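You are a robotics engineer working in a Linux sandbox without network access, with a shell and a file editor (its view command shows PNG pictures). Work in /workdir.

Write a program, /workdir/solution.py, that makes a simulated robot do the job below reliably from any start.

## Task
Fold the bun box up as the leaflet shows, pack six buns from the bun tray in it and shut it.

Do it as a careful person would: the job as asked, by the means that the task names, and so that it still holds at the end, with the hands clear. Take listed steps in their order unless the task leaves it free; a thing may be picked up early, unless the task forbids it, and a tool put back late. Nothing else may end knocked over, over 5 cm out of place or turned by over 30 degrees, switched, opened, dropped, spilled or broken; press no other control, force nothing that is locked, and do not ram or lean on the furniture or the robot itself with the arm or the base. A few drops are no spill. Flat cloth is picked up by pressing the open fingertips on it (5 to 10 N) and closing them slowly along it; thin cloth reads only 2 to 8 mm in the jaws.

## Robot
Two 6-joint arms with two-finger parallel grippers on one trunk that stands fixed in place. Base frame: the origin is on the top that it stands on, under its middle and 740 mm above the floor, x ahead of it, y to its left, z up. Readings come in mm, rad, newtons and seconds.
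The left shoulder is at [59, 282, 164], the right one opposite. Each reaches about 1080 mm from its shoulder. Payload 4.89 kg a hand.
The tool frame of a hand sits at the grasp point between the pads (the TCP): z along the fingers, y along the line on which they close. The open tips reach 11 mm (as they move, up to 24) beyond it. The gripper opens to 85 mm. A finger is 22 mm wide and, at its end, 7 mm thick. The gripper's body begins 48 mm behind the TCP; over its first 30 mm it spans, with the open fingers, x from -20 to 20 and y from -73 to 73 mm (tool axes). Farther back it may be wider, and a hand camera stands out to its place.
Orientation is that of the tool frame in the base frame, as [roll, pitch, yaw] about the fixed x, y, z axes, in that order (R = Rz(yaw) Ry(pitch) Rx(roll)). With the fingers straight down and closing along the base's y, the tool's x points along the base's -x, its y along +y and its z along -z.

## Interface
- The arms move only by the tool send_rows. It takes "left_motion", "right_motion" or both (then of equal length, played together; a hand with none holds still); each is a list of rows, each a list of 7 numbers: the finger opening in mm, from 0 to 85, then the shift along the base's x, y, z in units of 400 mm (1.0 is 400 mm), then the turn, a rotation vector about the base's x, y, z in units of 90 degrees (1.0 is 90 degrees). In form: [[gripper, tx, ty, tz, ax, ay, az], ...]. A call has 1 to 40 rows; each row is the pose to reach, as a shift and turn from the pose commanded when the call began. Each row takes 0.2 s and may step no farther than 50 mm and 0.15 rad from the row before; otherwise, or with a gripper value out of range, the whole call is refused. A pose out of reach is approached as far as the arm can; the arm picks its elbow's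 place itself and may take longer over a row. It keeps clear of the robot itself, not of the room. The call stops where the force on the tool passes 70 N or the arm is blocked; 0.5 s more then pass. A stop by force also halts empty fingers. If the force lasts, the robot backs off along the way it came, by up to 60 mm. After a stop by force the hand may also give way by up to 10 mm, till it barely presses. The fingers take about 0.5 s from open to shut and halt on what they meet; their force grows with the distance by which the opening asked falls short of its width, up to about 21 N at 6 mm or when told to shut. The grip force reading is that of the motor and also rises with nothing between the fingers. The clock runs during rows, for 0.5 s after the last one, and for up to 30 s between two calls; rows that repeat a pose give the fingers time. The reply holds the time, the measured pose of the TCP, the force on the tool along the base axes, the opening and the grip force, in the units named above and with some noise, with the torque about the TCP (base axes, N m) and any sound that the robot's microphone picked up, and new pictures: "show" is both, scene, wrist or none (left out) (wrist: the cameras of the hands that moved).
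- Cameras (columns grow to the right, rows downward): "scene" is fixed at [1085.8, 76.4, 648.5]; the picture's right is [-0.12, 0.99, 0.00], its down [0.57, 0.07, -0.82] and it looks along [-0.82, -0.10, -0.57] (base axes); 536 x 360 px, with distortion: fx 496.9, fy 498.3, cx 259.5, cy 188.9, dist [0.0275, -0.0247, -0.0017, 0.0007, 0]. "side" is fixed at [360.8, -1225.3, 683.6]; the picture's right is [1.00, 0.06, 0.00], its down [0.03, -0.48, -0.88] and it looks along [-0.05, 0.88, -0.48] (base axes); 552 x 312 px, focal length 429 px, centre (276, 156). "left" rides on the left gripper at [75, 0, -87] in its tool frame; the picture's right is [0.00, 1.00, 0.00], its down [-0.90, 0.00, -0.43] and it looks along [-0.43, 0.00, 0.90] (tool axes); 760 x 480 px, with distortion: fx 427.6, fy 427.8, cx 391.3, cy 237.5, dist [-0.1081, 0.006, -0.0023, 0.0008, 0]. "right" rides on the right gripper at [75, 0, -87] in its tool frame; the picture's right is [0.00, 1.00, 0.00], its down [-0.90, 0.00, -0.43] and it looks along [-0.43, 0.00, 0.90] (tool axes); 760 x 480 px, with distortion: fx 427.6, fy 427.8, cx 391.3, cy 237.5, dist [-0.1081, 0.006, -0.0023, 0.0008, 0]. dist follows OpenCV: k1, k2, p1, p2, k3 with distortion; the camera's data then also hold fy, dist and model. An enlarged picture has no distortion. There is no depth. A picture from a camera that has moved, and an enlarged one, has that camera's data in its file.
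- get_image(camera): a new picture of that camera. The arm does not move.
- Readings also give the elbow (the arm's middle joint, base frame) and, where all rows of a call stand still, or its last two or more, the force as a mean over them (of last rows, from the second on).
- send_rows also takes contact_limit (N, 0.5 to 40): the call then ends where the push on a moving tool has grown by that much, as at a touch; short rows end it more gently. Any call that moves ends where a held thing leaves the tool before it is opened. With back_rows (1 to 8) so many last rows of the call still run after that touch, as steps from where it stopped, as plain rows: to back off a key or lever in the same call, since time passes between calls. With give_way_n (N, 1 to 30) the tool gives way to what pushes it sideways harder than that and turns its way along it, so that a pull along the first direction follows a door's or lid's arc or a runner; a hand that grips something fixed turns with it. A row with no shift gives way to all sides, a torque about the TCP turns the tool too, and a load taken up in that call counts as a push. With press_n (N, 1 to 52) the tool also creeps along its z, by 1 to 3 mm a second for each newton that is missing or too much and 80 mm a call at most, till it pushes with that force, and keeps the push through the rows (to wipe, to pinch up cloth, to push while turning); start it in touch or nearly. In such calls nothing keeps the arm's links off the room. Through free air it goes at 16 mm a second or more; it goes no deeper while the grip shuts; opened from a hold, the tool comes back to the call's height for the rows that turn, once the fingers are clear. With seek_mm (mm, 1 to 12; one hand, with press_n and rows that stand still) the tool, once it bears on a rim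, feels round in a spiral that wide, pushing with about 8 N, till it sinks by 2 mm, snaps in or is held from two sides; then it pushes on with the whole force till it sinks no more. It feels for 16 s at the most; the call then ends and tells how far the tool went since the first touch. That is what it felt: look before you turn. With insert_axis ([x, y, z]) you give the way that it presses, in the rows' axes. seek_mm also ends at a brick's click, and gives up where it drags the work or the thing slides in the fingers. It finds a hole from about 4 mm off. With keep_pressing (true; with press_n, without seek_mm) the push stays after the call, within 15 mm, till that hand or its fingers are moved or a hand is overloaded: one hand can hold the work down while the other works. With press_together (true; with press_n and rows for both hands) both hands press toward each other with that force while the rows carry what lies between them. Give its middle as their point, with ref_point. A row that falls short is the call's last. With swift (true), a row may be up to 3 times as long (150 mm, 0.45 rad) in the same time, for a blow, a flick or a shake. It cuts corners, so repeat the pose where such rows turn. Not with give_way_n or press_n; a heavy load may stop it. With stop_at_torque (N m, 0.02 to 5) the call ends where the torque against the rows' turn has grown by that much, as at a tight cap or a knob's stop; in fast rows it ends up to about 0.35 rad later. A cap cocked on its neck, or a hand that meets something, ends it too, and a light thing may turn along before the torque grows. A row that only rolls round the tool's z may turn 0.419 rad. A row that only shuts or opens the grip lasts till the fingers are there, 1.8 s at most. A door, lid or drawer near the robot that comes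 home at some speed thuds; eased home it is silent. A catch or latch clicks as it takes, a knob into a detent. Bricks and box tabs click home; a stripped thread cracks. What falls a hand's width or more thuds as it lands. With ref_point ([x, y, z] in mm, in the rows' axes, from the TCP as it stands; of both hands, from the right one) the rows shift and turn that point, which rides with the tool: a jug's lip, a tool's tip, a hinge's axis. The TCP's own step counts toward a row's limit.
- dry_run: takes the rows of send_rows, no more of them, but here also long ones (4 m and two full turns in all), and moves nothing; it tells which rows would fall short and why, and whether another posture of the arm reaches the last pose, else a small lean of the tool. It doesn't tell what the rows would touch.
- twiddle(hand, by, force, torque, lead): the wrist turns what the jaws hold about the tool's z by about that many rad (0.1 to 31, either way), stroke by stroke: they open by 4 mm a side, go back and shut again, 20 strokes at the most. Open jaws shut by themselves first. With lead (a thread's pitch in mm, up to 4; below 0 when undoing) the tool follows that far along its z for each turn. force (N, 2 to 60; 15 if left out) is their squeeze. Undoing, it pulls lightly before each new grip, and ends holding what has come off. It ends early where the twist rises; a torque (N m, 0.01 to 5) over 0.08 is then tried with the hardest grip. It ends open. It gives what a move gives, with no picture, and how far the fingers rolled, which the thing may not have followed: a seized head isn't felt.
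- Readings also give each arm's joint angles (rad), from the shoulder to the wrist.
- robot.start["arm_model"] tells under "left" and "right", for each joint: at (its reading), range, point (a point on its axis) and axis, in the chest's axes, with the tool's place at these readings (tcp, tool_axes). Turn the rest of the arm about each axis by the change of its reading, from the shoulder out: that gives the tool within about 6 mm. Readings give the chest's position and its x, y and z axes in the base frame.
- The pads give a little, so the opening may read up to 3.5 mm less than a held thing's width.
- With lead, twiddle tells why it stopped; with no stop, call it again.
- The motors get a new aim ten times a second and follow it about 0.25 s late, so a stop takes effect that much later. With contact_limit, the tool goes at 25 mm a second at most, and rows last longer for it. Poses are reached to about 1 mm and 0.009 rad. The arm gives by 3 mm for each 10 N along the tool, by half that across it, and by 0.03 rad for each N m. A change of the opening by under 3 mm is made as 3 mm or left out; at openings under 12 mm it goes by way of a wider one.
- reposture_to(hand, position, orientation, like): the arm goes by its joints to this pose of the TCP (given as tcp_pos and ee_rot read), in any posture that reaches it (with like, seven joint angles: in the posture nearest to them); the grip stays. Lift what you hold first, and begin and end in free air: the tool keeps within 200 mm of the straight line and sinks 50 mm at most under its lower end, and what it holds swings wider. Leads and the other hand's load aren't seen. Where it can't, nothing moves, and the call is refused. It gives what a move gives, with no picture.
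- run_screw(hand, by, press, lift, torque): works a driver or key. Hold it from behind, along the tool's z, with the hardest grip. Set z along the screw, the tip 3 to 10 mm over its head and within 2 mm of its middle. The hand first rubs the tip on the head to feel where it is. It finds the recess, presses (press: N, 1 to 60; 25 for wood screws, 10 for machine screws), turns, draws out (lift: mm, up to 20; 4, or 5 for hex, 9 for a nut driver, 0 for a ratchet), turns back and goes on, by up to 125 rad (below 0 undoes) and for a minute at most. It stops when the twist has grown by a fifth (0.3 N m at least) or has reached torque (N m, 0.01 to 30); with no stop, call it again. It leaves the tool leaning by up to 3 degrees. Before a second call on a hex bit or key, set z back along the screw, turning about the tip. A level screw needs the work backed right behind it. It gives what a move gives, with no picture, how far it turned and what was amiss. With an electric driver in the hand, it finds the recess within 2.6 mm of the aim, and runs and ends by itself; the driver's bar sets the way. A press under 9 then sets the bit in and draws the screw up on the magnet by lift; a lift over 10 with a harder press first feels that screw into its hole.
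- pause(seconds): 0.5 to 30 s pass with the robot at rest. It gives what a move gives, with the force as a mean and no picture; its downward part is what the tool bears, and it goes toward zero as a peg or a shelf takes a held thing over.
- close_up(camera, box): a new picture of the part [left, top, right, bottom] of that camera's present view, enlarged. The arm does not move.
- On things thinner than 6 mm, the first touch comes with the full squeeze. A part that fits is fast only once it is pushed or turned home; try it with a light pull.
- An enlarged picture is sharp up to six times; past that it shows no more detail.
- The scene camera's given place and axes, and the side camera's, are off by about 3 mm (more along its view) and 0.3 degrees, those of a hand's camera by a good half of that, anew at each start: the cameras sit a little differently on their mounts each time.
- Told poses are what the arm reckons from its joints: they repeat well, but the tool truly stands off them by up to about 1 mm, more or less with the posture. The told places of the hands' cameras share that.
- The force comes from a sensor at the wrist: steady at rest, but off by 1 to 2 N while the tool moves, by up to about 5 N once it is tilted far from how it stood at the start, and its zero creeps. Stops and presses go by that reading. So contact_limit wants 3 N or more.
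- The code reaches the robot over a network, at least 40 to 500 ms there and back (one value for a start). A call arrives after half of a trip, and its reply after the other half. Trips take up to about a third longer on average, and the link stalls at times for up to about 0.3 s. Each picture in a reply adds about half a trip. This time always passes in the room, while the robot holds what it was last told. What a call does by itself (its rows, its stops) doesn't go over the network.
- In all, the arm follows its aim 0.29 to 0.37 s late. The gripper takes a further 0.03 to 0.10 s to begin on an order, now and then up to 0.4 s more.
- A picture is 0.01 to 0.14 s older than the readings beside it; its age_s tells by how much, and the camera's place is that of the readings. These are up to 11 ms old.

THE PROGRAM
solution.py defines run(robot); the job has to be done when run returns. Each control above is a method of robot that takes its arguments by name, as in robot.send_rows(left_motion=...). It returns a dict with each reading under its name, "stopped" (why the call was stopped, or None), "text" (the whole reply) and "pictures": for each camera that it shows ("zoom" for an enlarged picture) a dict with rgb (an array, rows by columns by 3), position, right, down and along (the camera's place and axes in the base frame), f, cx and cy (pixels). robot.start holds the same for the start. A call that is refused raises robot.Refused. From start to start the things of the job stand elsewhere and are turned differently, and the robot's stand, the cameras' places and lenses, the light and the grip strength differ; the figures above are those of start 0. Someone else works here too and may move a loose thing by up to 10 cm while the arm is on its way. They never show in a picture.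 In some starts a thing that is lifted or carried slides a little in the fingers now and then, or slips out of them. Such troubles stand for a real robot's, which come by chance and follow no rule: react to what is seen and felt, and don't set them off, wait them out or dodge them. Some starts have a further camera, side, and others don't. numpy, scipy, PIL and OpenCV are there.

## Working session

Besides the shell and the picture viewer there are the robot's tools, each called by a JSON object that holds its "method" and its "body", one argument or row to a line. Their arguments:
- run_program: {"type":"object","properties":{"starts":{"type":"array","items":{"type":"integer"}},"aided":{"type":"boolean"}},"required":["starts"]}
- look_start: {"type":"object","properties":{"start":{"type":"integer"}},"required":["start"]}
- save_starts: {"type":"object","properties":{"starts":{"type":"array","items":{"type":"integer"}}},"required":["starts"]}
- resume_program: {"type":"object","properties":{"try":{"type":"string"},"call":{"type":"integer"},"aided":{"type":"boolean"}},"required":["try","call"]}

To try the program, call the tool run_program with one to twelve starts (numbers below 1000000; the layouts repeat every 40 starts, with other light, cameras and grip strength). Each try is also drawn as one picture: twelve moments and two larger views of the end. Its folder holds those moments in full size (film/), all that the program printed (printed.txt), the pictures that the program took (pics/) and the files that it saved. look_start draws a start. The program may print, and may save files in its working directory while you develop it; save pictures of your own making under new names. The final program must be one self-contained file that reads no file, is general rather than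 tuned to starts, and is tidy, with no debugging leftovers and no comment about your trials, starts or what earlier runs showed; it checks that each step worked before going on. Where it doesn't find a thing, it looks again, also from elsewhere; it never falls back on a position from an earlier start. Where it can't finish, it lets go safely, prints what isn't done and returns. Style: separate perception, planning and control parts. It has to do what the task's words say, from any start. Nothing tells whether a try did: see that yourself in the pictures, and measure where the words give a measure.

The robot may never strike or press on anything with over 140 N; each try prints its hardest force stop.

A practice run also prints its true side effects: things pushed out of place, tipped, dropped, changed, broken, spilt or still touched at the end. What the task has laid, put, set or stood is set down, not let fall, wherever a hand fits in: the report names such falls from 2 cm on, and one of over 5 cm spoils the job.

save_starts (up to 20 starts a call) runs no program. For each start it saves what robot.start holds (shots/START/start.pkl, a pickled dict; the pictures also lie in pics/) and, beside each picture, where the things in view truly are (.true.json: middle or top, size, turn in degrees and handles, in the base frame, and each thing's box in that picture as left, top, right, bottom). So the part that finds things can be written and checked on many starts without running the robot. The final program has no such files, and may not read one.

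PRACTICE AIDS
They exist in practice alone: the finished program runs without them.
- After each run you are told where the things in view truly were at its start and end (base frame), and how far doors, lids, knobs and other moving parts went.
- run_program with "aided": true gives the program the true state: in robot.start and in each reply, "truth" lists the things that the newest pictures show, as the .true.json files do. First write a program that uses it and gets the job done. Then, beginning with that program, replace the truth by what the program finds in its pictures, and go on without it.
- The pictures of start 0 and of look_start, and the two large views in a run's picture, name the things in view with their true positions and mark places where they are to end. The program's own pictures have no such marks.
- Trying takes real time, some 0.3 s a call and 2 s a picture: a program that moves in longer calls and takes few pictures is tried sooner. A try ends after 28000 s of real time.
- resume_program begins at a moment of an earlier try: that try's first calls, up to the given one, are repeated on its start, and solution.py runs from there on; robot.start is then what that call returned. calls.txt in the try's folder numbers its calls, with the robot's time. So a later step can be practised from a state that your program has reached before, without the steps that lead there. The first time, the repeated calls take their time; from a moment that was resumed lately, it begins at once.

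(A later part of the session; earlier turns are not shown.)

```bash
cd /workdir && cat src/30_view.py src/32_room.py src/40_room.py
```

```text
# ---------------------------------------------------------------- perception

CARD_TINT = vec(0.17, 0.26)  # log(red / green) and log(green / blue) of the card; a bun has twice that


class View:
    """A picture without distortion. `brown` is 0 on grey things, 1 on card and about 2 on a bun."""

    def __init__(self, picture, blockers, error):
        self.origin = vec(*picture['position'])
        self.axes = np.column_stack([picture[key] for key in ('right', 'down', 'along')])
        self.focal = vec(picture['f'], picture.get('fy', picture['f']))
        self.centre = vec(picture['cx'], picture['cy'])
        self.blockers, self.error = blockers, error
        rgb = np.float32(picture['rgb'])
        if picture.get('dist') is not None:
            K = np.diag([*self.focal, 1])
            K[:2, 2] = self.centre
            rgb = cv2.undistort(rgb, K, vec(*picture['dist']))
        self.size = vec(*rgb.shape[1::-1])
        logs = np.log(cv2.GaussianBlur(rgb, (0, 0), 0.7) + 6)
        self.light = logs.mean(2)
        tint = logs[..., :2] - logs[..., 1:]
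        lit = tint[self.light > np.log(70)]
        low, high = np.percentile(lit.sum(1), (10, 35))
        tint -= np.median(lit[(lit.sum(1) >= low) & (lit.sum(1) <= high)], 0)
        self.brown = np.float32(np.minimum(tint.sum(2) / CARD_TINT.sum(),
                                           tint[..., 0] / CARD_TINT[0] + 0.4))

    def project(self, points, mount=None):
        """Pixels of points; mount shifts and turns the camera in its own axes."""
        p = (points - self.origin) @ self.axes
        if mount is not None:
            p = p - mount[:3] - np.cross(np.radians(mount[3:]), p - mount[:3])
        return p[..., :2] / np.maximum(p[..., 2:], 10) * self.focal + self.centre

    def frames(self, pixels):
        return ((pixels > 3) & (pixels < self.size - 4)).all(-1)

    def sees(self, points):
        """Which points are in the picture and not hidden by the robot."""
        seen = self.frames(self.project(points)) & ((points - self.origin) @ self.axes[:, 2] > 30)
        ends = points[seen][:, None]
        rays = Capsules(ends * 0 + self.origin, ends, vec(0))
        seen[seen] = clearance(rays, self.blockers) > 4
        return seen

    def uncovered(self):
        """An image that is 1 where the robot is not in the picture."""
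        pixels = np.stack(np.meshgrid(*(np.arange(4, size, 8) for size in self.size)), -1)
        ends = self.origin + 2000 * np.dstack([(pixels - self.centre) / self.focal,
                                               np.ones(pixels.shape[:2])]) @ self.axes.T
        rays = Capsules(0 * ends[..., None, :] + self.origin, ends[..., None, :], vec(0))
        return cv2.resize(np.uint8(clearance(rays, self.blockers) > 4), self.brown.shape[::-1])

    def from_above(self, image, height, step):
        """An image as it lies on a level plane, and where it shows that plane."""
        seen = np.uint8(self.sees(table_grid(height, 10)))
        pixels = self.project(table_grid(height, step))
        seen = cv2.resize(cv2.erode(seen, None), pixels.shape[1::-1]) > 0
        return sample(image, pixels), seen & self.frames(pixels)


TABLE_LOW, TABLE_HIGH = vec(-500, -800), vec(900, 800)


def table_grid(height, step):
    """Points over the robot's surroundings, indexed by x and y."""
    x, y = np.meshgrid(*(np.arange(low + step / 2, high, step)
                         for low, high in zip(TABLE_LOW, TABLE_HIGH)), indexing='ij')
    return np.stack([x, y, 0 * x + height], -1)


def sample(image, pixels):
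    pixels = np.float32(np.clip(pixels, -9, 9999))
    return cv2.remap(image, pixels[..., 0], pixels[..., 1], cv2.INTER_LINEAR,
                     borderMode=cv2.BORDER_REPLICATE)


def box_solids(spot, folds):
    """The corners of each panel."""
    return [to_world(spot, np.vstack([on_panel(frame, PANELS[name].outline, level)
                                      for level in (0, CARD)]))
            for name, frame in panel_frames(folds).items()]


def filled(shape, clouds):
    mask = np.zeros(shape, np.uint8)
    for cloud in clouds:
        hull = cv2.convexHull(np.int32(np.clip(cloud, -5000, 5000) * 8))
        cv2.fillConvexPoly(mask, hull, 1, shift=3)
    return mask


def search_box(views, folds, near=(200, 0)):
    """The spot at which the box's shape covers the card in the views best."""
    step, half = 5, 90
    maps = []
    for view in views:
        brown, seen = view.from_above(view.brown, CARD, step)
        maps.append(np.float32(np.clip(1 - 2.5 * abs(brown - 1), -1, 1) * seen))
    best = (-np.inf, None)
    for yaw in range(0, 360, 5):
        solids, score = box_solids((*near, yaw), folds), 0
        for view, card in zip(views, maps):
            eye = view.origin
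            shadows = [eye + (s - eye) * (eye[2] - CARD) / np.maximum(eye[2] - s[:, 2:], 40)
                       for s in solids]
            inside = filled((2 * half + 1,) * 2, [(s[:, 1::-1] - near[::-1]) / step + half
                                                  for s in shadows])
            pattern = 2 * np.float32(inside) - cv2.dilate(inside, np.ones((11, 11)))
            score = score + cv2.filter2D(card, -1, pattern, borderType=cv2.BORDER_CONSTANT)
        at = np.unravel_index(score.argmax(), score.shape)
        best = max(best, (score[at], (*(TABLE_LOW + (vec(*at) + 0.5) * step), yaw)))
    return vec(*best[1])


OUTLINES = {name: along_outline(panel.outline, 6) for name, panel in PANELS.items()}


def outline_points(spot, folds):
    """Points along the panels' edges: on the underside, on the top, and a little farther along."""
    parts = []
    for name, frame in panel_frames(folds).items():
        points, ways = OUTLINES[name]
        parts.append([on_panel(frame, points, 0), on_panel(frame, points, CARD),
                      on_panel(frame, points + ways, 0)])
    return to_world(spot, np.concatenate(parts, 1))


def silhouette(view, spot, folds, mount):
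    """The edge points that stand against the background: level, index, pixel and outward normal."""
    points = outline_points(spot, folds)
    under, top, farther = pixels = view.project(points, mount)
    mask = filled(view.brown.shape, [view.project(s, mount) for s in box_solids(spot, folds)])
    index = np.tile(np.flatnonzero(view.sees(points[1])), 2)
    normal = unit(farther - under)[index, ::-1] * vec(1, -1)
    normal[len(index) // 2:] *= -1
    level = np.int_(dot((top - under)[index], normal) > 0)
    at = pixels[level, index]
    if not len(at):
        return level, index, at, normal
    beside = at[:, None] + normal[:, None] * vec(2.5, 5, 8)[:, None]
    keep = (sample(mask, beside) == 0).all(1) & view.frames(beside).all(1)
    return level[keep], index[keep], at[keep], normal[keep]


def edge_offsets(view, at, normal, reach):
    """How far out along each normal the card ends, and whether it does so within reach."""
    steps = np.arange(-reach - 3, reach + 4.)
    line = at[:, None] + normal[:, None] * steps[:, None]
    brown = np.clip(sample(view.brown, line), 0, 1.2)
    inner, outer = (brown[:, :-6] + brown[:, 1:-5]) / 2, (brown[:, 5:-1] + brown[:, 6:]) / 2
    drop = (inner - outer) * (inner > 0.7) * (outer < 0.6) * view.frames(line[:, 3:-3])
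    slope = brown[:, 2:-4] - brown[:, 4:-2]
    best = (drop * (1 + slope) * (1 - 0.3 * abs(steps[3:-3]) / reach)).argmax(1)
    rows = np.arange(len(at))
    window = brown[rows[:, None], best[:, None] + np.arange(1, 6)]
    share = (window - outer[rows, best, None]) / np.maximum(drop[rows, best, None], 0.1)
    return steps[best + 3] + share.sum(1) - 2.5, drop[rows, best] > 0.35


Fit = namedtuple('Fit', 'spot folds share error')


def fit_box(views, spot, folds, loose, reaches=(24, 16, 8, 4, 3)):
    """Fits the box's silhouette to the views. `loose` tells how far each free fold may be off."""
    names, size = list(loose), 3 + len(loose)
    start = np.concatenate([spot, [folds.get(name, 0) for name in names], np.zeros(6 * len(views))])
    spread = np.concatenate([(40, 40, 15), list(loose.values())]
                            + [np.repeat((view.error, view.error / 10), 3) for view in views])
    state = start.copy()

    def shape(values):
        return values[:3], {**folds, **dict(zip(names, values[3:]))}

    for reach in reaches:
        nudged = [outline_points(*shape(state[:size] + 0.1 * e)) for e in np.eye(size)]
        points = outline_points(*shape(state[:size]))
        slopes, misses, wanted = [np.zeros((0, len(state)))], [np.zeros(0)], 0
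        for i, view in enumerate(views):
            own = slice(size + 6 * i, size + 6 * i + 6)
            level, index, at, normal = silhouette(view, *shape(state[:size]), state[own])
            if not len(at):
                continue
            offset, found = edge_offsets(view, at, normal, reach)
            moved = [view.project(p[level, index], state[own]) for p in nudged]
            moved += [view.project(points[level, index], state[own] + 0.1 * e) for e in np.eye(6)]
            slope = np.zeros((len(at), len(state)))
            slope[:, np.r_[:size, own]] = dot(np.array(moved) - at, normal).T / 0.1
            slopes.append(slope[found])
            misses.append(offset[found])
            wanted += len(at)
        slope, miss = np.vstack(slopes), np.concatenate(misses)
        change = np.zeros(len(state))
        for scale in (reach, reach / 2, reach / 4, reach / 4):
            weight = 1 / (1 + ((miss - slope @ change) / scale) ** 2) ** 2 / reach ** 2
            doubt = np.linalg.inv(slope.T * weight @ slope + np.diag(spread ** -2.))
            change = doubt @ (slope.T * weight @ miss + (start - state) / spread ** 2)
        state += change
    share = np.sum(abs(miss - slope @ change) < 2) / (wanted + 10)
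    return Fit(*shape(state[:size]), share, np.sqrt(doubt[0, 0] + doubt[1, 1] + 4 * doubt[2, 2]))


def shows_rather(views, spot, folds, instead):
    """From -1 to 1: how much more the views show the box with these folds than with the others."""
    votes = [np.zeros(0)]
    for view in views:
        one, two = (filled(view.brown.shape, [view.project(s) for s in box_solids(spot, shape)])
                    for shape in (folds, instead))
        for shape, mask, sign in ((folds, one > two, 1), (instead, two > one, -1)):
            points = outline_points(spot, shape)[1]
            points = np.vstack([points, (points + np.roll(points, 5, 0)) / 2])
            points = points[view.sees(points)]
            if len(points):
                pixels = view.project(points)[:, None] + 4 * heading(np.arange(0, 360, 60))[:, :2]
                telling = (sample(cv2.erode(np.uint8(mask), None), pixels) > 0) & view.frames(pixels)
                votes.append(sign * np.sign(sample(view.brown, pixels)[telling] - 0.55) / view.error)
    votes = np.concatenate(votes)
    return votes.sum() / (abs(votes).sum() + 5)


def in_ring(image, step, inner, outer):
    """The mean of a map between two distances from each of its points."""
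    span = np.arange(-44, 45, step)
    radius = np.hypot(*np.meshgrid(span, span))
    ring = (radius >= inner) & (radius < outer)
    return cv2.filter2D(np.float32(image), -1, ring / ring.sum(), borderType=cv2.BORDER_CONSTANT)


def search_tray(views):
    """The tray's spot, from the pattern of its buns, and how clearly each bun shows."""
    step, best = 4, (-np.inf,)
    maps = [view.from_above(view.brown, BUN_LEVEL, step) for view in views]
    crust = (sum(np.clip(4 * (brown - 1.3), -1, 1) * seen for brown, seen in maps)
             / (sum(seen for _, seen in maps) + 0.1))
    scores = 0.6 * in_ring(crust, step, 0, 28) - 0.4 * in_ring(crust, step, 35, 44)
    for yaw in range(0, 180, 2):
        shifts = np.int_(np.round(to_world((0, 0, yaw), TRAY_PLACES)[:, :2] / step))
        each = np.array([np.roll(scores, -shift, (0, 1)) for shift in shifts])
        total = np.maximum(each, 0).sum(0)
        i, j = np.unravel_index(total.argmax(), total.shape)
        best = max(best, (total[i, j], i, j, yaw, list(each[:, i, j])))
    return vec(*(TABLE_LOW + (vec(*best[1:3]) + 0.5) * step), best[3]), vec(*best[4])


def find_buns(view):
    """The buns that a close view shows, the clearest first: brown discs with specks of sugar."""
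    step, buns = 2, []
    brown, seen = view.from_above(view.brown, BUN_LEVEL, step)
    plain = cv2.morphologyEx(brown, cv2.MORPH_CLOSE, np.ones((5, 5)))
    crust = np.float32(np.clip(4 * (plain - 1.55), -1, 1) * seen)
    specks = np.clip(plain - brown - 0.2, 0, 0.5) * seen * (plain > 1.3)
    sugar = np.clip((in_ring(specks, step, 0, 20) - in_ring(specks, step, 22, 30)) / 0.08, -1, 1)
    while True:
        disc = 0.8 * in_ring(crust, step, 18, 31) - 0.2 * in_ring(crust, step, 35, 42)
        scores = disc + 0.25 * cv2.GaussianBlur(sugar, (0, 0), 2)
        if scores.max() < 0.7:
            return buns
        i, j = np.unravel_index(scores.argmax(), scores.shape)
        buns.append(vec(*(TABLE_LOW + (vec(i, j) + 0.5) * step), 0))
        cv2.circle(crust, (int(j), int(i)), BUN_RADIUS // step, -1, -1)


def shows_bun(view, place):
    """From -1 to 1: how much a close view shows a bun at a place."""
    points = place + BUN_LEVEL * UP + np.vstack([r * heading(np.arange(0, 360, 15)) for r in (15, 22)])
    return np.mean(np.sign(sample(view.brown, view.project(points)[None]) - 1.55) * view.sees(points))


# The leaflet's pictures as ellipses: the middle (across and up the board), half axes and slant.
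LEAFLET_PICTURES = [(u, 223, 45, 21, 25) for u in (-151, -50, 51, 152)] + [
    (-150, 143, 41, 23, 20), (-53, 143, 45, 24, -25), (52, 143, 42, 25, 35), (152, 141, 32, 33, 0),
    (-148, 55, 44, 25, -10), (-28, 54, 54, 32, -10), (126, 51, 50, 38, 0)]


def on_leaflet(points):
    u, v = np.transpose(points)
    return np.stack([u, v * sin(LEAFLET_LEAN), v * cos(LEAFLET_LEAN)], -1)


def spots_near(spot, across, along, turned):
    """A grid of spots round this one, over these ranges in its own frame."""
    grid = np.array(list(itertools.product(range(-across, across + 1, 20),
                                           range(-along, along + 1, 20), [0])))
    return np.vstack([to_world(spot, grid) + (spot[2] + yaw) * UP
                      for yaw in range(-turned, turned + 1, 5)])


def leaflet_marks(step):
    """Points on the leaflet, and their colour: from -1 on the paper to 1 on a picture."""
    grid = np.array(list(itertools.product(np.arange(-200, 201, step), np.arange(12, 280, step), [0])))
    radius = np.min([norm(to_local((u, v, slant), grid)[:, :2] / half)
                     for u, v, *half, slant in LEAFLET_PICTURES], 0)
    return on_leaflet(grid[:, :2]), np.clip(4 * (1 - radius), -1, 1)


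def search_leaflet(views, spots):
    """The spot of the leaflet's foot, near one of these spots, and how well it matches (up to 1)."""
    images = [np.dstack([cv2.GaussianBlur(np.clip(view.brown, 0, 1.2), (0, 0), 1.5), view.uncovered()])
              for view in views]

    def scores(spots, marks, colour):
        feet = spots * vec(1, 1, 0)
        points = marks @ yaw_matrix(spots[:, 2]).swapaxes(1, 2) + feet[:, None]
        total, weight = 0, 0.6
        for view, image in zip(views, images):
            pixels = view.project(points)
            brown, free = np.moveaxis(sample(image, pixels), -1, 0)
            facing = dot(unit(view.origin - feet), heading(spots[:, 2] - 90) + UP / 2) > 0.3
            seen = view.frames(pixels) * (free > 0.9) * facing[:, None]
            one, two = (seen * (values - (values * seen).sum(1, keepdims=True)
                                / (seen.sum(1, keepdims=True) + 1e-6)) for values in (brown, colour))
            total = total + seen.mean(1) * dot(one, two) / (norm(one) * norm(two) + 0.5)
            weight = weight + seen.mean(1)
        return total / weight

    for size, step in ((1, 28.5), (0.5, 20), (0.3, 12.5), (0.15, 12.5), (0, 10)):
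        pattern = leaflet_marks(step)
        found = np.concatenate([scores(part, *pattern)
                                for part in np.array_split(spots, 1 + len(spots) // 1000)])
        best = spots[np.argsort(-found)[:int(1 + 30 * size)]]
        spots = (best[:, None] + size * vec(10, 10, 2.5) * list(
            itertools.product((-1, 0, 1), repeat=3))).reshape(-1, 3)
    return best[0], found.max()


def search_table_edge(views, leaflet, on_table):
    """The table's front edge: the line that the views agree on at the table's height.

    Gives a spot on the edge with y toward the wall, and how clearly the edge shows.
    """
    step, best = 2, (-np.inf, None)
    maps = []
    for view in views:
        light, seen = view.from_above(view.light, 0, step)
        brown = view.from_above(view.brown, 0, step)[0]
        bare = cv2.erode(np.uint8(seen & (brown < 0.6)), np.ones((7, 7)))
        maps.append(np.dstack([light / 0.06, brown / 0.15, bare]).astype(np.float32))
    along = np.arange(-700, 700, 8)
    for yaw in leaflet[2] + np.arange(-32, 32, 0.5):
        inward = heading(yaw + 90)
        foot = leaflet[:2] @ inward[:2]
        offsets = np.arange(foot - 720, min(foot - 480, np.min(on_table @ inward)), 2)
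        if len(offsets) < 5:
            continue
        points = along[:, None] * heading(yaw) + offsets[:, None, None] * inward
        cells = ((points[..., :2] - TABLE_LOW) / step - 0.5)[..., ::-1]
        total = 0
        for view, image in zip(views, maps):
            strip = sample(image, cells)
            bare = strip[1:-1, :, 2] * np.all(cells[1:-1] > 0, -1)
            contrast = norm(cv2.blur((strip[2:] - strip[:-2])[..., :2], (9, 1)))
            votes = ((np.minimum(contrast, 1) - 0.4) * bare).sum(1)
            total = total + cv2.dilate(votes, np.ones(1 + 2 * int(view.error))).ravel()
        best = max(best, (total.max(), (*(offsets[1 + total.argmax()] * inward[:2]), yaw)))
    return vec(*best[1]), best[0]
# ---------------------------------------------------------------- planning: the room

TABLE_DEPTH = 890
ARMS_APART = 8
MAP_STEP = 3
PASSING_OUT, PASSING_HEIGHTS = (280, 310, 340, 420, 520, 620), (150, 210, 280, 350)


def grown(group, by):
    return group._replace(r=group.r + by)


def lying(spot, group):
    return Capsules(to_world(spot, group.a), to_world(spot, group.b), group.r)


def rectangle_distance(spot, points, middle, half):
    beyond = abs(to_local(spot, points)[..., :2] - middle) - half
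    return norm(np.maximum(beyond, 0)) + np.minimum(beyond.max(-1), 0)


def leaflet_distance(spot, points):
    return rectangle_distance(spot, points, (0, 100), (LEAFLET_HALF_WIDTH, 100))


def box_capsules(folds):
    """The edges and diagonals of the panels that stand off the table, in the box frame."""
    items = [((0, 0, -50), (0, 0, -50), 0)]
    for name, frame in panel_frames(folds).items():
        corners = on_panel(frame, PANELS[name].outline)
        if corners[:, 2].max() > 8 and name != 'rim':
            items += [(corners[i - 1], corners[i], 2) for i in range(len(corners))]
            items += [(corners[i], corners[i + 2], 2) for i in range(2)]
    return capsules(*items)


def box_points(*shapes):
    """Points along the box's edges in each of these shapes, in the box frame."""
    points = np.vstack([on_panel(frame, np.vstack([along_outline(PANELS[name].outline, 35)[0],
                                                   PANELS[name].outline]))
                        for folds in shapes for name, frame in panel_frames(folds).items()])
    return points[np.unique(np.round(points / (12, 12, 45) + (0, 0, 0.4)), axis=0,
                            return_index=True)[1]]


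def bun_capsule(bun):
    return capsules((bun + 10 * UP, bun + 10 * UP, BUN_RADIUS + 3))


class Room:
    """What the arms and the box have to keep clear of. A margin below 0 is too close."""

    def __init__(self, edge, leaflet, tray, buns, home=None):
        """`home` is the leaflet's own place, which is kept free while it stands elsewhere."""
        self.edge, self.leaflet, self.tray, self.buns = edge, leaflet, tray, buns
        self.home = leaflet if home is None else home
        across = LEAFLET_HALF_WIDTH - 10
        self.board = lying(leaflet, capsules(*[(*on_leaflet([(-across, v), (across, v)]), 42)
                                               for v in np.linspace(20, LEAFLET_LENGTH - 15, 6)]))
        self.free = self.free_maps()
        self.caution = 0  # grows while the controller finds the arms too close
        self.swings = dict.fromkeys(HANDS, (-180, 180))
        self.swings = {hand: self.swing_range(hand) for hand in HANDS}

    def having(self, **changes):
        return Room(**{'edge': self.edge, 'leaflet': self.leaflet, 'tray': self.tray,
                       'buns': self.buns, 'home': self.home, **changes})

    def swing_range(self, hand):
        """How far an arm can swing to each side before the room stops it."""
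        stances = np.array([[[(SIDE[hand] * -10 + way * bearing, out, height, 0, 0, 0)
                              for bearing in range(0, 160, 2)]
                             for out, height in itertools.product(PASSING_OUT, PASSING_HEIGHTS)]
                            for way in (-1, 1)], float)
        arm = Arm(hand, posed(hand, stances, 0))
        passed = arm.swing[np.minimum.accumulate(self.arm_margin(arm), -1) > 0]
        return passed.min(initial=0), passed.max(initial=0)

    def keep_within(self, room):
        """Lets the arms swing only as far as they could in another room as well."""
        self.swings = {hand: np.clip(self.swings[hand], *room.swings[hand]) for hand in HANDS}

    def inside(self, points):
        """How far points lie in from the table's front edge."""
        return to_local(self.edge, points)[..., 1]

    def things(self, but=None):
        """The tray, the buns and the leaflet, as what a hand may not touch; but for one of them."""
        rim = vec(*(TRAY_HALF - 4), 6) * [(1, 1, 1), (1, -1, 1), (-1, -1, 1), (-1, 1, 1)]
        things = [lying(self.tray, capsules(*[(rim[i - 1], rim[i], 11) for i in range(4)]))]
        things += [bun_capsule(bun) for bun in self.buns if bun is not but]
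        return join(*things, *[self.board] * (but is not self.board))

    def leaflet_margin(self, body):
        """How far the shoulder and the upper arm are from the leaflet and the room behind it."""
        up = body.b[..., 1, :] - body.a[..., 1, :]
        points = [body.a[..., 0, :], body.b[..., 0, :], body.a[..., 1, :] + up / 6,
                  body.a[..., 1, :] + up / 3]
        x, y, z = np.moveaxis(to_local(self.leaflet, points), -1, 0)
        outside = np.stack([z * sin(LEAFLET_LEAN) - y * cos(LEAFLET_LEAN),
                            abs(x) - LEAFLET_HALF_WIDTH,
                            y * sin(LEAFLET_LEAN) + z * cos(LEAFLET_LEAN) - LEAFLET_LENGTH], -1)
        return (norm(np.maximum(outside, 0)) + np.minimum(outside.max(-1), 0)).min(0) - 62

    def arm_margin(self, arm, things=None):
        body = arm.body
        depth = np.maximum(self.inside(body.a), self.inside(body.b)) + body.r
        height = (np.minimum(body.a[..., 2], body.b[..., 2]) - body.r)[..., WRIST:FINGERS]
        fixed = join(grown(MAST, 10), grown(PEDESTAL[other(arm.hand)], 20))
        low, high = self.swings[arm.hand]
        return np.minimum.reduce([
            8 * np.minimum(arm.swing - low, high - arm.swing) + 10,
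            arm.own_margin() - 6 - self.caution / 2, TABLE_DEPTH - 15 - depth.max(-1), height.min(-1),
            self.leaflet_margin(body), clearance(some(body, slice(2, None)), fixed),
            clearance(some(body, slice(2, HAND)), self.board),
            clearance(some(body, slice(HAND, None)), things or self.things())])

    def free_maps(self):
        """From above: the margin of card that lies flat, stands as a wall, or stands higher.

        Flat card slides under the robot's feet.
        """
        at = table_grid(0, MAP_STEP)
        flat = np.minimum.reduce([
            rectangle_distance(self.tray, at, 0, TRAY_HALF) - 8, TABLE_DEPTH - 20 - self.inside(at),
            leaflet_distance(self.leaflet, at) - 25, leaflet_distance(self.home, at) - 25])
        base = np.minimum(*(norm(at[..., :2] - shoulder[:2]) for shoulder in SHOULDER.values()))
        wall = np.minimum.reduce([flat, norm(at) - 60, norm(at + 60 * X) - 70, base - 88])
        return np.stack([flat, wall, np.minimum(wall, base - 215)])

    def box_margin(self, spots, points):
        """The margin of the box's points at each of the spots."""
        at = (points[:, 0] + 1j * points[:, 1]) * np.exp(1j * np.radians(spots[:, 2:]))
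        cells = [np.clip(np.int_((part + spots[:, i:i + 1] - TABLE_LOW[i]) / MAP_STEP),
                         0, self.free.shape[1 + i] - 1) for i, part in enumerate((at.real, at.imag))]
        return self.free[(np.digitize(points[:, 2], (5, 90)), *cells)].min(1)

    def support(self, spots, points):
        """How far the outermost of these points of the box frame lies inside the table's edge."""
        at = dot(yaw_matrix(spots[:, 2])[:, None], np.asarray(points, float)[..., None, :])
        return self.inside(at + (spots * (1, 1, 0))[:, None]).min(-1)
```

```bash
cd /workdir && cat src/42_ways.py
```

```text
# ---------------------------------------------------------------- planning: the ways of the hands
# Each class below is one way for a hand to do one step, in the box frame. Its `poses` mark out
# the room that the hand needs; the first of them hovers over the start.

HOVER = 175
STANDING = {'wall': 91, 'ear': 86, 'wing': 92, 'flap': 54}


def hover(pose, height=HOVER):
    return pose._replace(p=vec(*pose.p[:2], max(height, pose.p[2])))


def leaning(toward, degrees):
    """The way that the fingers point when the hand leans toward a side."""
    return DOWN * cos(degrees) - toward * sin(degrees)


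class Way:
    poses = None
    cost = 0
    holding = 28  # newtons with which the other hand has to press the box down
    alone = 0  # how many of the poses come before the other hand joins in
    bears = np.zeros((1, 3))  # points that need the table under them
    line = None  # a point on the line along which the hand pushes, and the line's normal
    touch = None  # where the fingertip comes down, and the card's edge beside it

    def beside(self, hold):
        """How far the push passes by the place at which the other hand holds."""
        return abs((hold.point - self.line[0]) @ self.line[1]) if self.line else 0


class Swing(Way):
    """A shut fingertip bears on the free edge of a flat panel and swings it round its crease."""

    def __init__(self, name, radius, peak, offset, closing, lean):
        self.out, self.radius, self.peak = PANELS[name].out, radius, peak
        along = np.cross(UP, self.out)
        self.crease = self.out * PANELS[name].hinge + offset + 1.3 * UP
        self.R = tool_axes(leaning(along, lean), turn(UP, closing) @ along)
        deep, wide = (11, 7) if closing % 180 == 0 else (7, 11)
        self.corner = (self.R[:, 2] * tip_reach(0) - self.out * deep
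                       + np.sign(lean) * wide * leaning(along, lean - 90))
        edge = self.crease + self.out * radius
        self.start = self.bearing(edge + 8 * self.out + 4 * UP)
        self.poses = stack([hover(self.start), self.start, self.at(60, radius),
                            self.at(peak, radius), hover(self.at(100, radius + 12))])
        self.cost = 3 * abs(lean) + 25 * (closing % 180 > 0)
        self.bears, self.line = self.crease[None], (self.crease, along)
        self.touch = (edge + (8 + deep) * self.out, edge)

    def bearing(self, point):
        """The pose with the fingertip's leading lower corner at a point."""
        return Pose(point - self.corner, self.R, 0)

    def at(self, angle, radius):
        return self.bearing(self.crease + radius * (self.out * cos(angle) + UP * sin(angle))
                            + 1.3 * (self.out * sin(angle) - UP * cos(angle)))


class FrontSwing(Swing):
    """The front wall is swung up and its top rolled over; the jaws then pinch the inner wall in."""

    TUCK = ((-5, 38, -82), (-5, 38, -82), (5, 38, -82), (12, 39, -81), (20, 40, -79), (30, 42, -77),
            (38, 43, -76.5), (45, 44, -76.5), (52, 48, -76.5), (61, 54, -76.5), (61, 54, -76.5))
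    holding = 40

    def __init__(self, offset, closing):
        super().__init__('front', 105.5, 90, offset, closing, 0)
        self.cost, self.x = 0, offset[0]
        self.poses = stack([hover(self.start), self.start, self.at(50, 105), self.at(90, 105),
                            self.rolled_over(80), self.jaws(-82, -29, 57), self.jaws(-77, -39, 5),
                            hover(self.jaws(-83, -58, 5))])

    def jaws(self, outer, inner, height, gap=None):
        """The pose with the pads at these two places along y."""
        wide = inner - outer
        return Pose(vec(self.x, (outer + inner) / 2, height + tip_reach(wide)), self.R,
                    wide if gap is None else gap)

    def raised(self, angle):
        return shifted(self.at(angle, 105.5 - angle / 45), 2.5 * Y)

    def rolled_over(self, angle, gap=0):
        radius = 52 - angle / 22.5
        inner = -78.5 + radius * sin(angle) - 1.5 * cos(angle)
        return self.jaws(inner - gap, inner, 52.5 + radius * cos(angle) + 1.5 * sin(angle))

    def tucked(self, angle, radius, outer):
        """One finger outside the front wall, the other on the inner wall, which hangs at this angle."""
        return self.jaws(outer, -67 + radius * cos(angle) + 1.5 * sin(angle),
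                         52.5 - radius * sin(angle) + 1.5 * cos(angle))


class BackSwing(Swing):
    """A fingertip that leans back bears on the flap, and swings the lid and the back wall up as one."""

    def __init__(self, offset, closing):
        super().__init__('back', 197, 109, offset, closing, 0)
        self.R, self.corner = turn(X, -22) @ self.R, turn(X, -22) @ self.corner
        self.start = self.at(3, 228)
        self.poses = stack([hover(self.start), self.start, self.at(3, 197), self.at(45, 195),
                            self.at(80, 194), self.at(109, 193), hover(self.at(52, 222), 260)])
        self.bears = np.array([self.crease, self.crease - 100 * Y])
        self.line = self.touch = None


class EarPush(Way):
    """The side of a shut fingertip turns an ear in, low down and past its place."""

    BEHIND, PEAK, CLEAR = -62, 144, 68

    def __init__(self, sx, sy, flip):
        self.crease, self.out, self.inward = vec(99 * sx, 71 * sy, 9), sy * Y, -sx * X
        self.flip = flip
        self.poses = stack([hover(self.at(self.BEHIND))]
                           + [self.at(angle) for angle in (self.BEHIND, -20, 0, 20, 40, 60, 90, 144)]
                           + [hover(self.at(self.CLEAR))])

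    def behind(self, angle):
        return self.out * sin(angle) - self.inward * cos(angle)

    def at(self, angle):
        normal = self.behind(angle)
        z = unit(DOWN - 0.1 * normal)
        R = tool_axes(z, np.cross(z, self.flip * self.behind(np.clip(angle, -20, 90))))
        beside = CARD / 2 + 11 * abs(normal @ R[:, 0]) + 7 * abs(normal @ R[:, 1])
        return tip_at(self.crease + 38 * self.behind(angle + 90) + beside * normal, R)


class LidPush(Way):
    """The open jaws straddle the lid: the rear finger lays it over, the front one tucks the flap."""

    DRAW_IN = ((-88, 82), (-78, 79), (-68, 77), (-56, 74), (-56, 74), (-57, 71), (-57, 71), (-60, 68),
               (-60, 68), (-63, 65), (-63, 65), (-63, 65))
    PRESS = ((-67, 60), (-80, 56), (-83, 51), (-83, 51))
    alone = 3

    def __init__(self, flip, folds):
        self.R = tool_axes(DOWN, flip * Y)
        self.wall, self.lid = folds['back'], folds['back'] + folds['lid']
        self.start = shifted(self.laying(self.lid), 28 * Y)
        self.poses = stack([hover(self.start, 265), self.start, self.laying(125), self.laying(160),
                            self.before(-56 - Backstop.AHEAD, 74),
                            self.before(-83 - Backstop.AHEAD, 51), hover(self.before(-100, 51))])
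        self.bears = np.array([(x, y, 0) for x in (-90, 90) for y in (-90, 65)])

    def laying(self, lid):
        """The back wall comes up first, while the lid goes over to this angle from the table."""
        return self.behind(np.interp(lid, (self.lid, min(self.lid + 60, 160)), (self.wall, 90)), lid,
                           np.interp(lid, (51, 93, 112, 140), (122, 125, 125, 120)))

    def behind(self, wall, lid, radius):
        """The rear finger on the lid's outside; both angles are from the table."""
        tip = (vec(0, 74, 1.5) + 50.5 * vec(0, cos(wall), sin(wall))
               + radius * vec(0, cos(lid), sin(lid)) + 1.5 * vec(0, sin(lid), -cos(lid)))
        return tip_at(tip - 42.5 * Y, self.R, 85)

    def before(self, y, z):
        """The front finger's inner tip at this place."""
        return tip_at(vec(0, y + 42.5, z), self.R, 85)


class Pack(Way):
    """The jaws set the buns down, with the fingers in the gaps between them."""

    PLACES = np.array([(x, y, CARD) for y in (32, -23) for x in (-58, 58, 0)], float)

    def __init__(self, closing):
        self.R = tool_axes(DOWN, heading(closing))
        self.poses = stack([hover(around_bun(vec(0, -23, 0), self.R), 130)]
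                           + [around_bun(place, self.R) for place in self.PLACES])
        self.bears = np.array([(x, y, 0) for x in (-70, 70) for y in (-45, 55)])


def around_bun(bun, R):
    return tip_at(vec(*bun[:2], 12), R, 52)


class Hold(Way):
    """The shut fingertips press a flat panel down on the table."""

    def __init__(self, point, toward, lean, closing):
        self.point = vec(*point, CARD)
        self.down = tip_at(self.point, tool_axes(leaning(heading(toward), lean),
                                                 heading(toward + closing)))
        self.above = shifted(self.down, (5 + 11 * sin(lean)) * UP)
        self.poses = stack([hover(self.down, 125), self.down])
        self.cost, self.bears = abs(lean - 15), self.point[None]


class Pinch(Way):
    """The jaws pinch a standing wall."""

    def __init__(self, point, across, lean, height):
        R = tool_axes(leaning(np.cross(UP, across), lean), across)
        self.down = tip_at(vec(*point, height), R)._replace(gap=36)
        self.poses = stack([hover(self.down, 125), self.down])
        self.lean, self.cost = lean, 2 * abs(lean)


class Drag(Way):
    """The open fingertips press on the flat blank and take it along."""

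    def __init__(self, y, closing):
        self.down = tip_at(vec(0, y, CARD), tool_axes(DOWN, heading(closing)), 60)
        self.poses = stack([hover(self.down, 125), self.down])
        self.lean, self.cost = 0, abs(y - 30) / 2


class LeafletGrip(Way):
    """The jaws pinch the leaflet's top edge; the poses are in the leaflet's frame.

    To keep off the wall the hand slants along the edge, and stands more upright than the board.
    """

    def __init__(self, across, slant, upright, flip):
        along, up = on_leaflet([(sin(slant), -cos(slant)), (0, 1)]) @ turn(X, upright).T
        tip = on_leaflet([(across, LEAFLET_LENGTH - 8 - 18 * cos(slant))])[0]
        self.down = tip_at(tip, tool_axes(along, flip * np.cross(X, up)))._replace(gap=66)
        self.poses = stack([shifted(self.down, 85 * UP), self.down])
        self.cost = 2 * upright + abs(slant) / 4 + abs(across) / 20


class Backstop(Way):
    """The corner of a shut fingertip stands behind the back wall."""

    AHEAD = 16  # the box may slide under the push on its lid; it is pushed on to this far ahead

    def __init__(self, flip, back, lean):
        self.R = turn(X, -back) @ tool_axes(leaning(X, lean), flip * Y)
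        self.wall = vec(0, 74 + 7 * cos(back), 41)
        self.poses = stack([hover(self.at(45), 150), self.at(45), self.at(-self.AHEAD)])
        self.cost = abs(lean) + back - 30

    def at(self, behind):
        return tip_at(self.wall + behind * Y, self.R)


class Step:
    """The ways to work and to hold for one step, and which of them go together."""

    def __init__(self, name, works, holds, before, after, between=()):
        self.name, self.works, self.after = name, works, {**before, **after}
        self.points = box_points(before, self.after, *({**before, **shape} for shape in between))
        walls = join(box_capsules(before), box_capsules(self.after))
        self.holds = [hold for hold in holds if not isinstance(hold, Hold)
                      or clearance(hand_capsules(hold.poses), walls).min() > 6]
        if self.holds:
            self.holding = stack([hold.poses for hold in self.holds])
            self.pairs = [self.partners(work) for work in works]

    def partners(self, work):
        holding = hand_capsules(self.holding)
        apart = [clearance(holding, hand_capsules(Pose(*pose))).min(1) for pose in zip(*work.poses)]
        fits = np.min(apart[work.alone:], 0) > ARMS_APART
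        return np.flatnonzero(fits & [work.beside(hold) <= 31 for hold in self.holds])

    def only(self, work, hold):
        step = copy.copy(self)
        step.works = [work]
        if hold:
            step.holds, step.holding, step.pairs = [hold], stack([hold.poses]), [[0]]
        return step


def holds_at(xs, ys):
    return [Hold(point, toward, lean, closing) for point in itertools.product(xs, ys)
            for toward in range(0, 360, 45) for lean in (12, 24, 36)
            for closing in range(0, 360, 90)]


def swings(name, radius, peak, offsets):
    return [Swing(name, radius, peak, offset, closing, lean) for offset in offsets
            for closing in (0, 180) for lean in (0, -18, 18)]


def pinches(walls, height):
    return [Pinch(point, flip * across, lean, height) for point, across in walls
            for flip in (1, -1) for lean in (0, -25, 25)]


def grips_of(folds):
    """The ways to take the box along."""
    walls = [((99 * sx, 0), X) for side, sx in SIDES.items() if f'{side} wall' in folds]
    walls += [((0, -70.5), Y)] * ('inner' in folds)
    return pinches(walls, 36) or [Drag(y, closing) for y in (-20, 30, 80)
                                  for closing in range(0, 360, 90)]


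def make_step(name, folds):
    """The step that folds this panel when the box has these folds."""
    words = name.split()
    sx, kind = SIDES.get(words[0]), words[-1]
    if kind == 'wall':
        ears = {f'{words[0]} {end} ear': -33 for end in ENDS}
        return Step(name, swings(name, 50.5, 160, [y * Y for y in (0, -35, 35)]),
                    holds_at((-55 * sx, -30 * sx), (-30, 0, 30)), folds,
                    {name: STANDING[kind], **ears}, [{name: 10}, {name: 50}])
    if kind == 'ear':
        return Step(name, [EarPush(sx, ENDS[words[1]], flip) for flip in (1, -1)],
                    holds_at((-50 * sx, 0, 50 * sx), (-40, 30, 100)), folds, {name: STANDING[kind]})
    if kind == 'front':
        return Step(name, [FrontSwing(x * X, closing) for x in (0, -15, 15) for closing in (90, 270)],
                    holds_at((-30, 0, 30), (25, 35)), folds,
                    {'front': 90, 'rim': 85, 'inner': 95}, [{name: 5}, {name: 50}])
    if kind == 'wing':
        return Step(name, swings(name, 44, 155, [y * Y for y in (205, 220)]),
                    holds_at((-50 * sx, -25 * sx), (180, 200, 220)), folds,
                    {name: STANDING[kind]}, [{name: 10}])
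    if kind == 'flap':
        return Step(name, swings(name, 42, 106, [x * X for x in (0, -35, 35)]),
                    holds_at((-30, 0, 30), (160, 175)), folds, {name: STANDING[kind]}, [{name: 10}])
    if kind == 'back':
        return Step(name, [BackSwing(x * X, closing) for x in (0, -30, 30) for closing in (0, 180)],
                    pinches([((x, -70.5), Y) for x in (0, -45, 45)], 28), folds,
                    {'back': 44, 'lid': 9}, [{name: 5}, {name: 25}])
    if kind == 'bun':
        return Step(name, [Pack(closing) for closing in range(45, 360, 90)], [], folds, {})
    return Step(name, [LidPush(flip, folds) for flip in (1, -1)],
                [Backstop(flip, back, lean) for flip in (1, -1) for back in (30, 42)
                 for lean in (0, -25, 25)], folds, {'back': 89, 'lid': 90, 'flap': 88})
```

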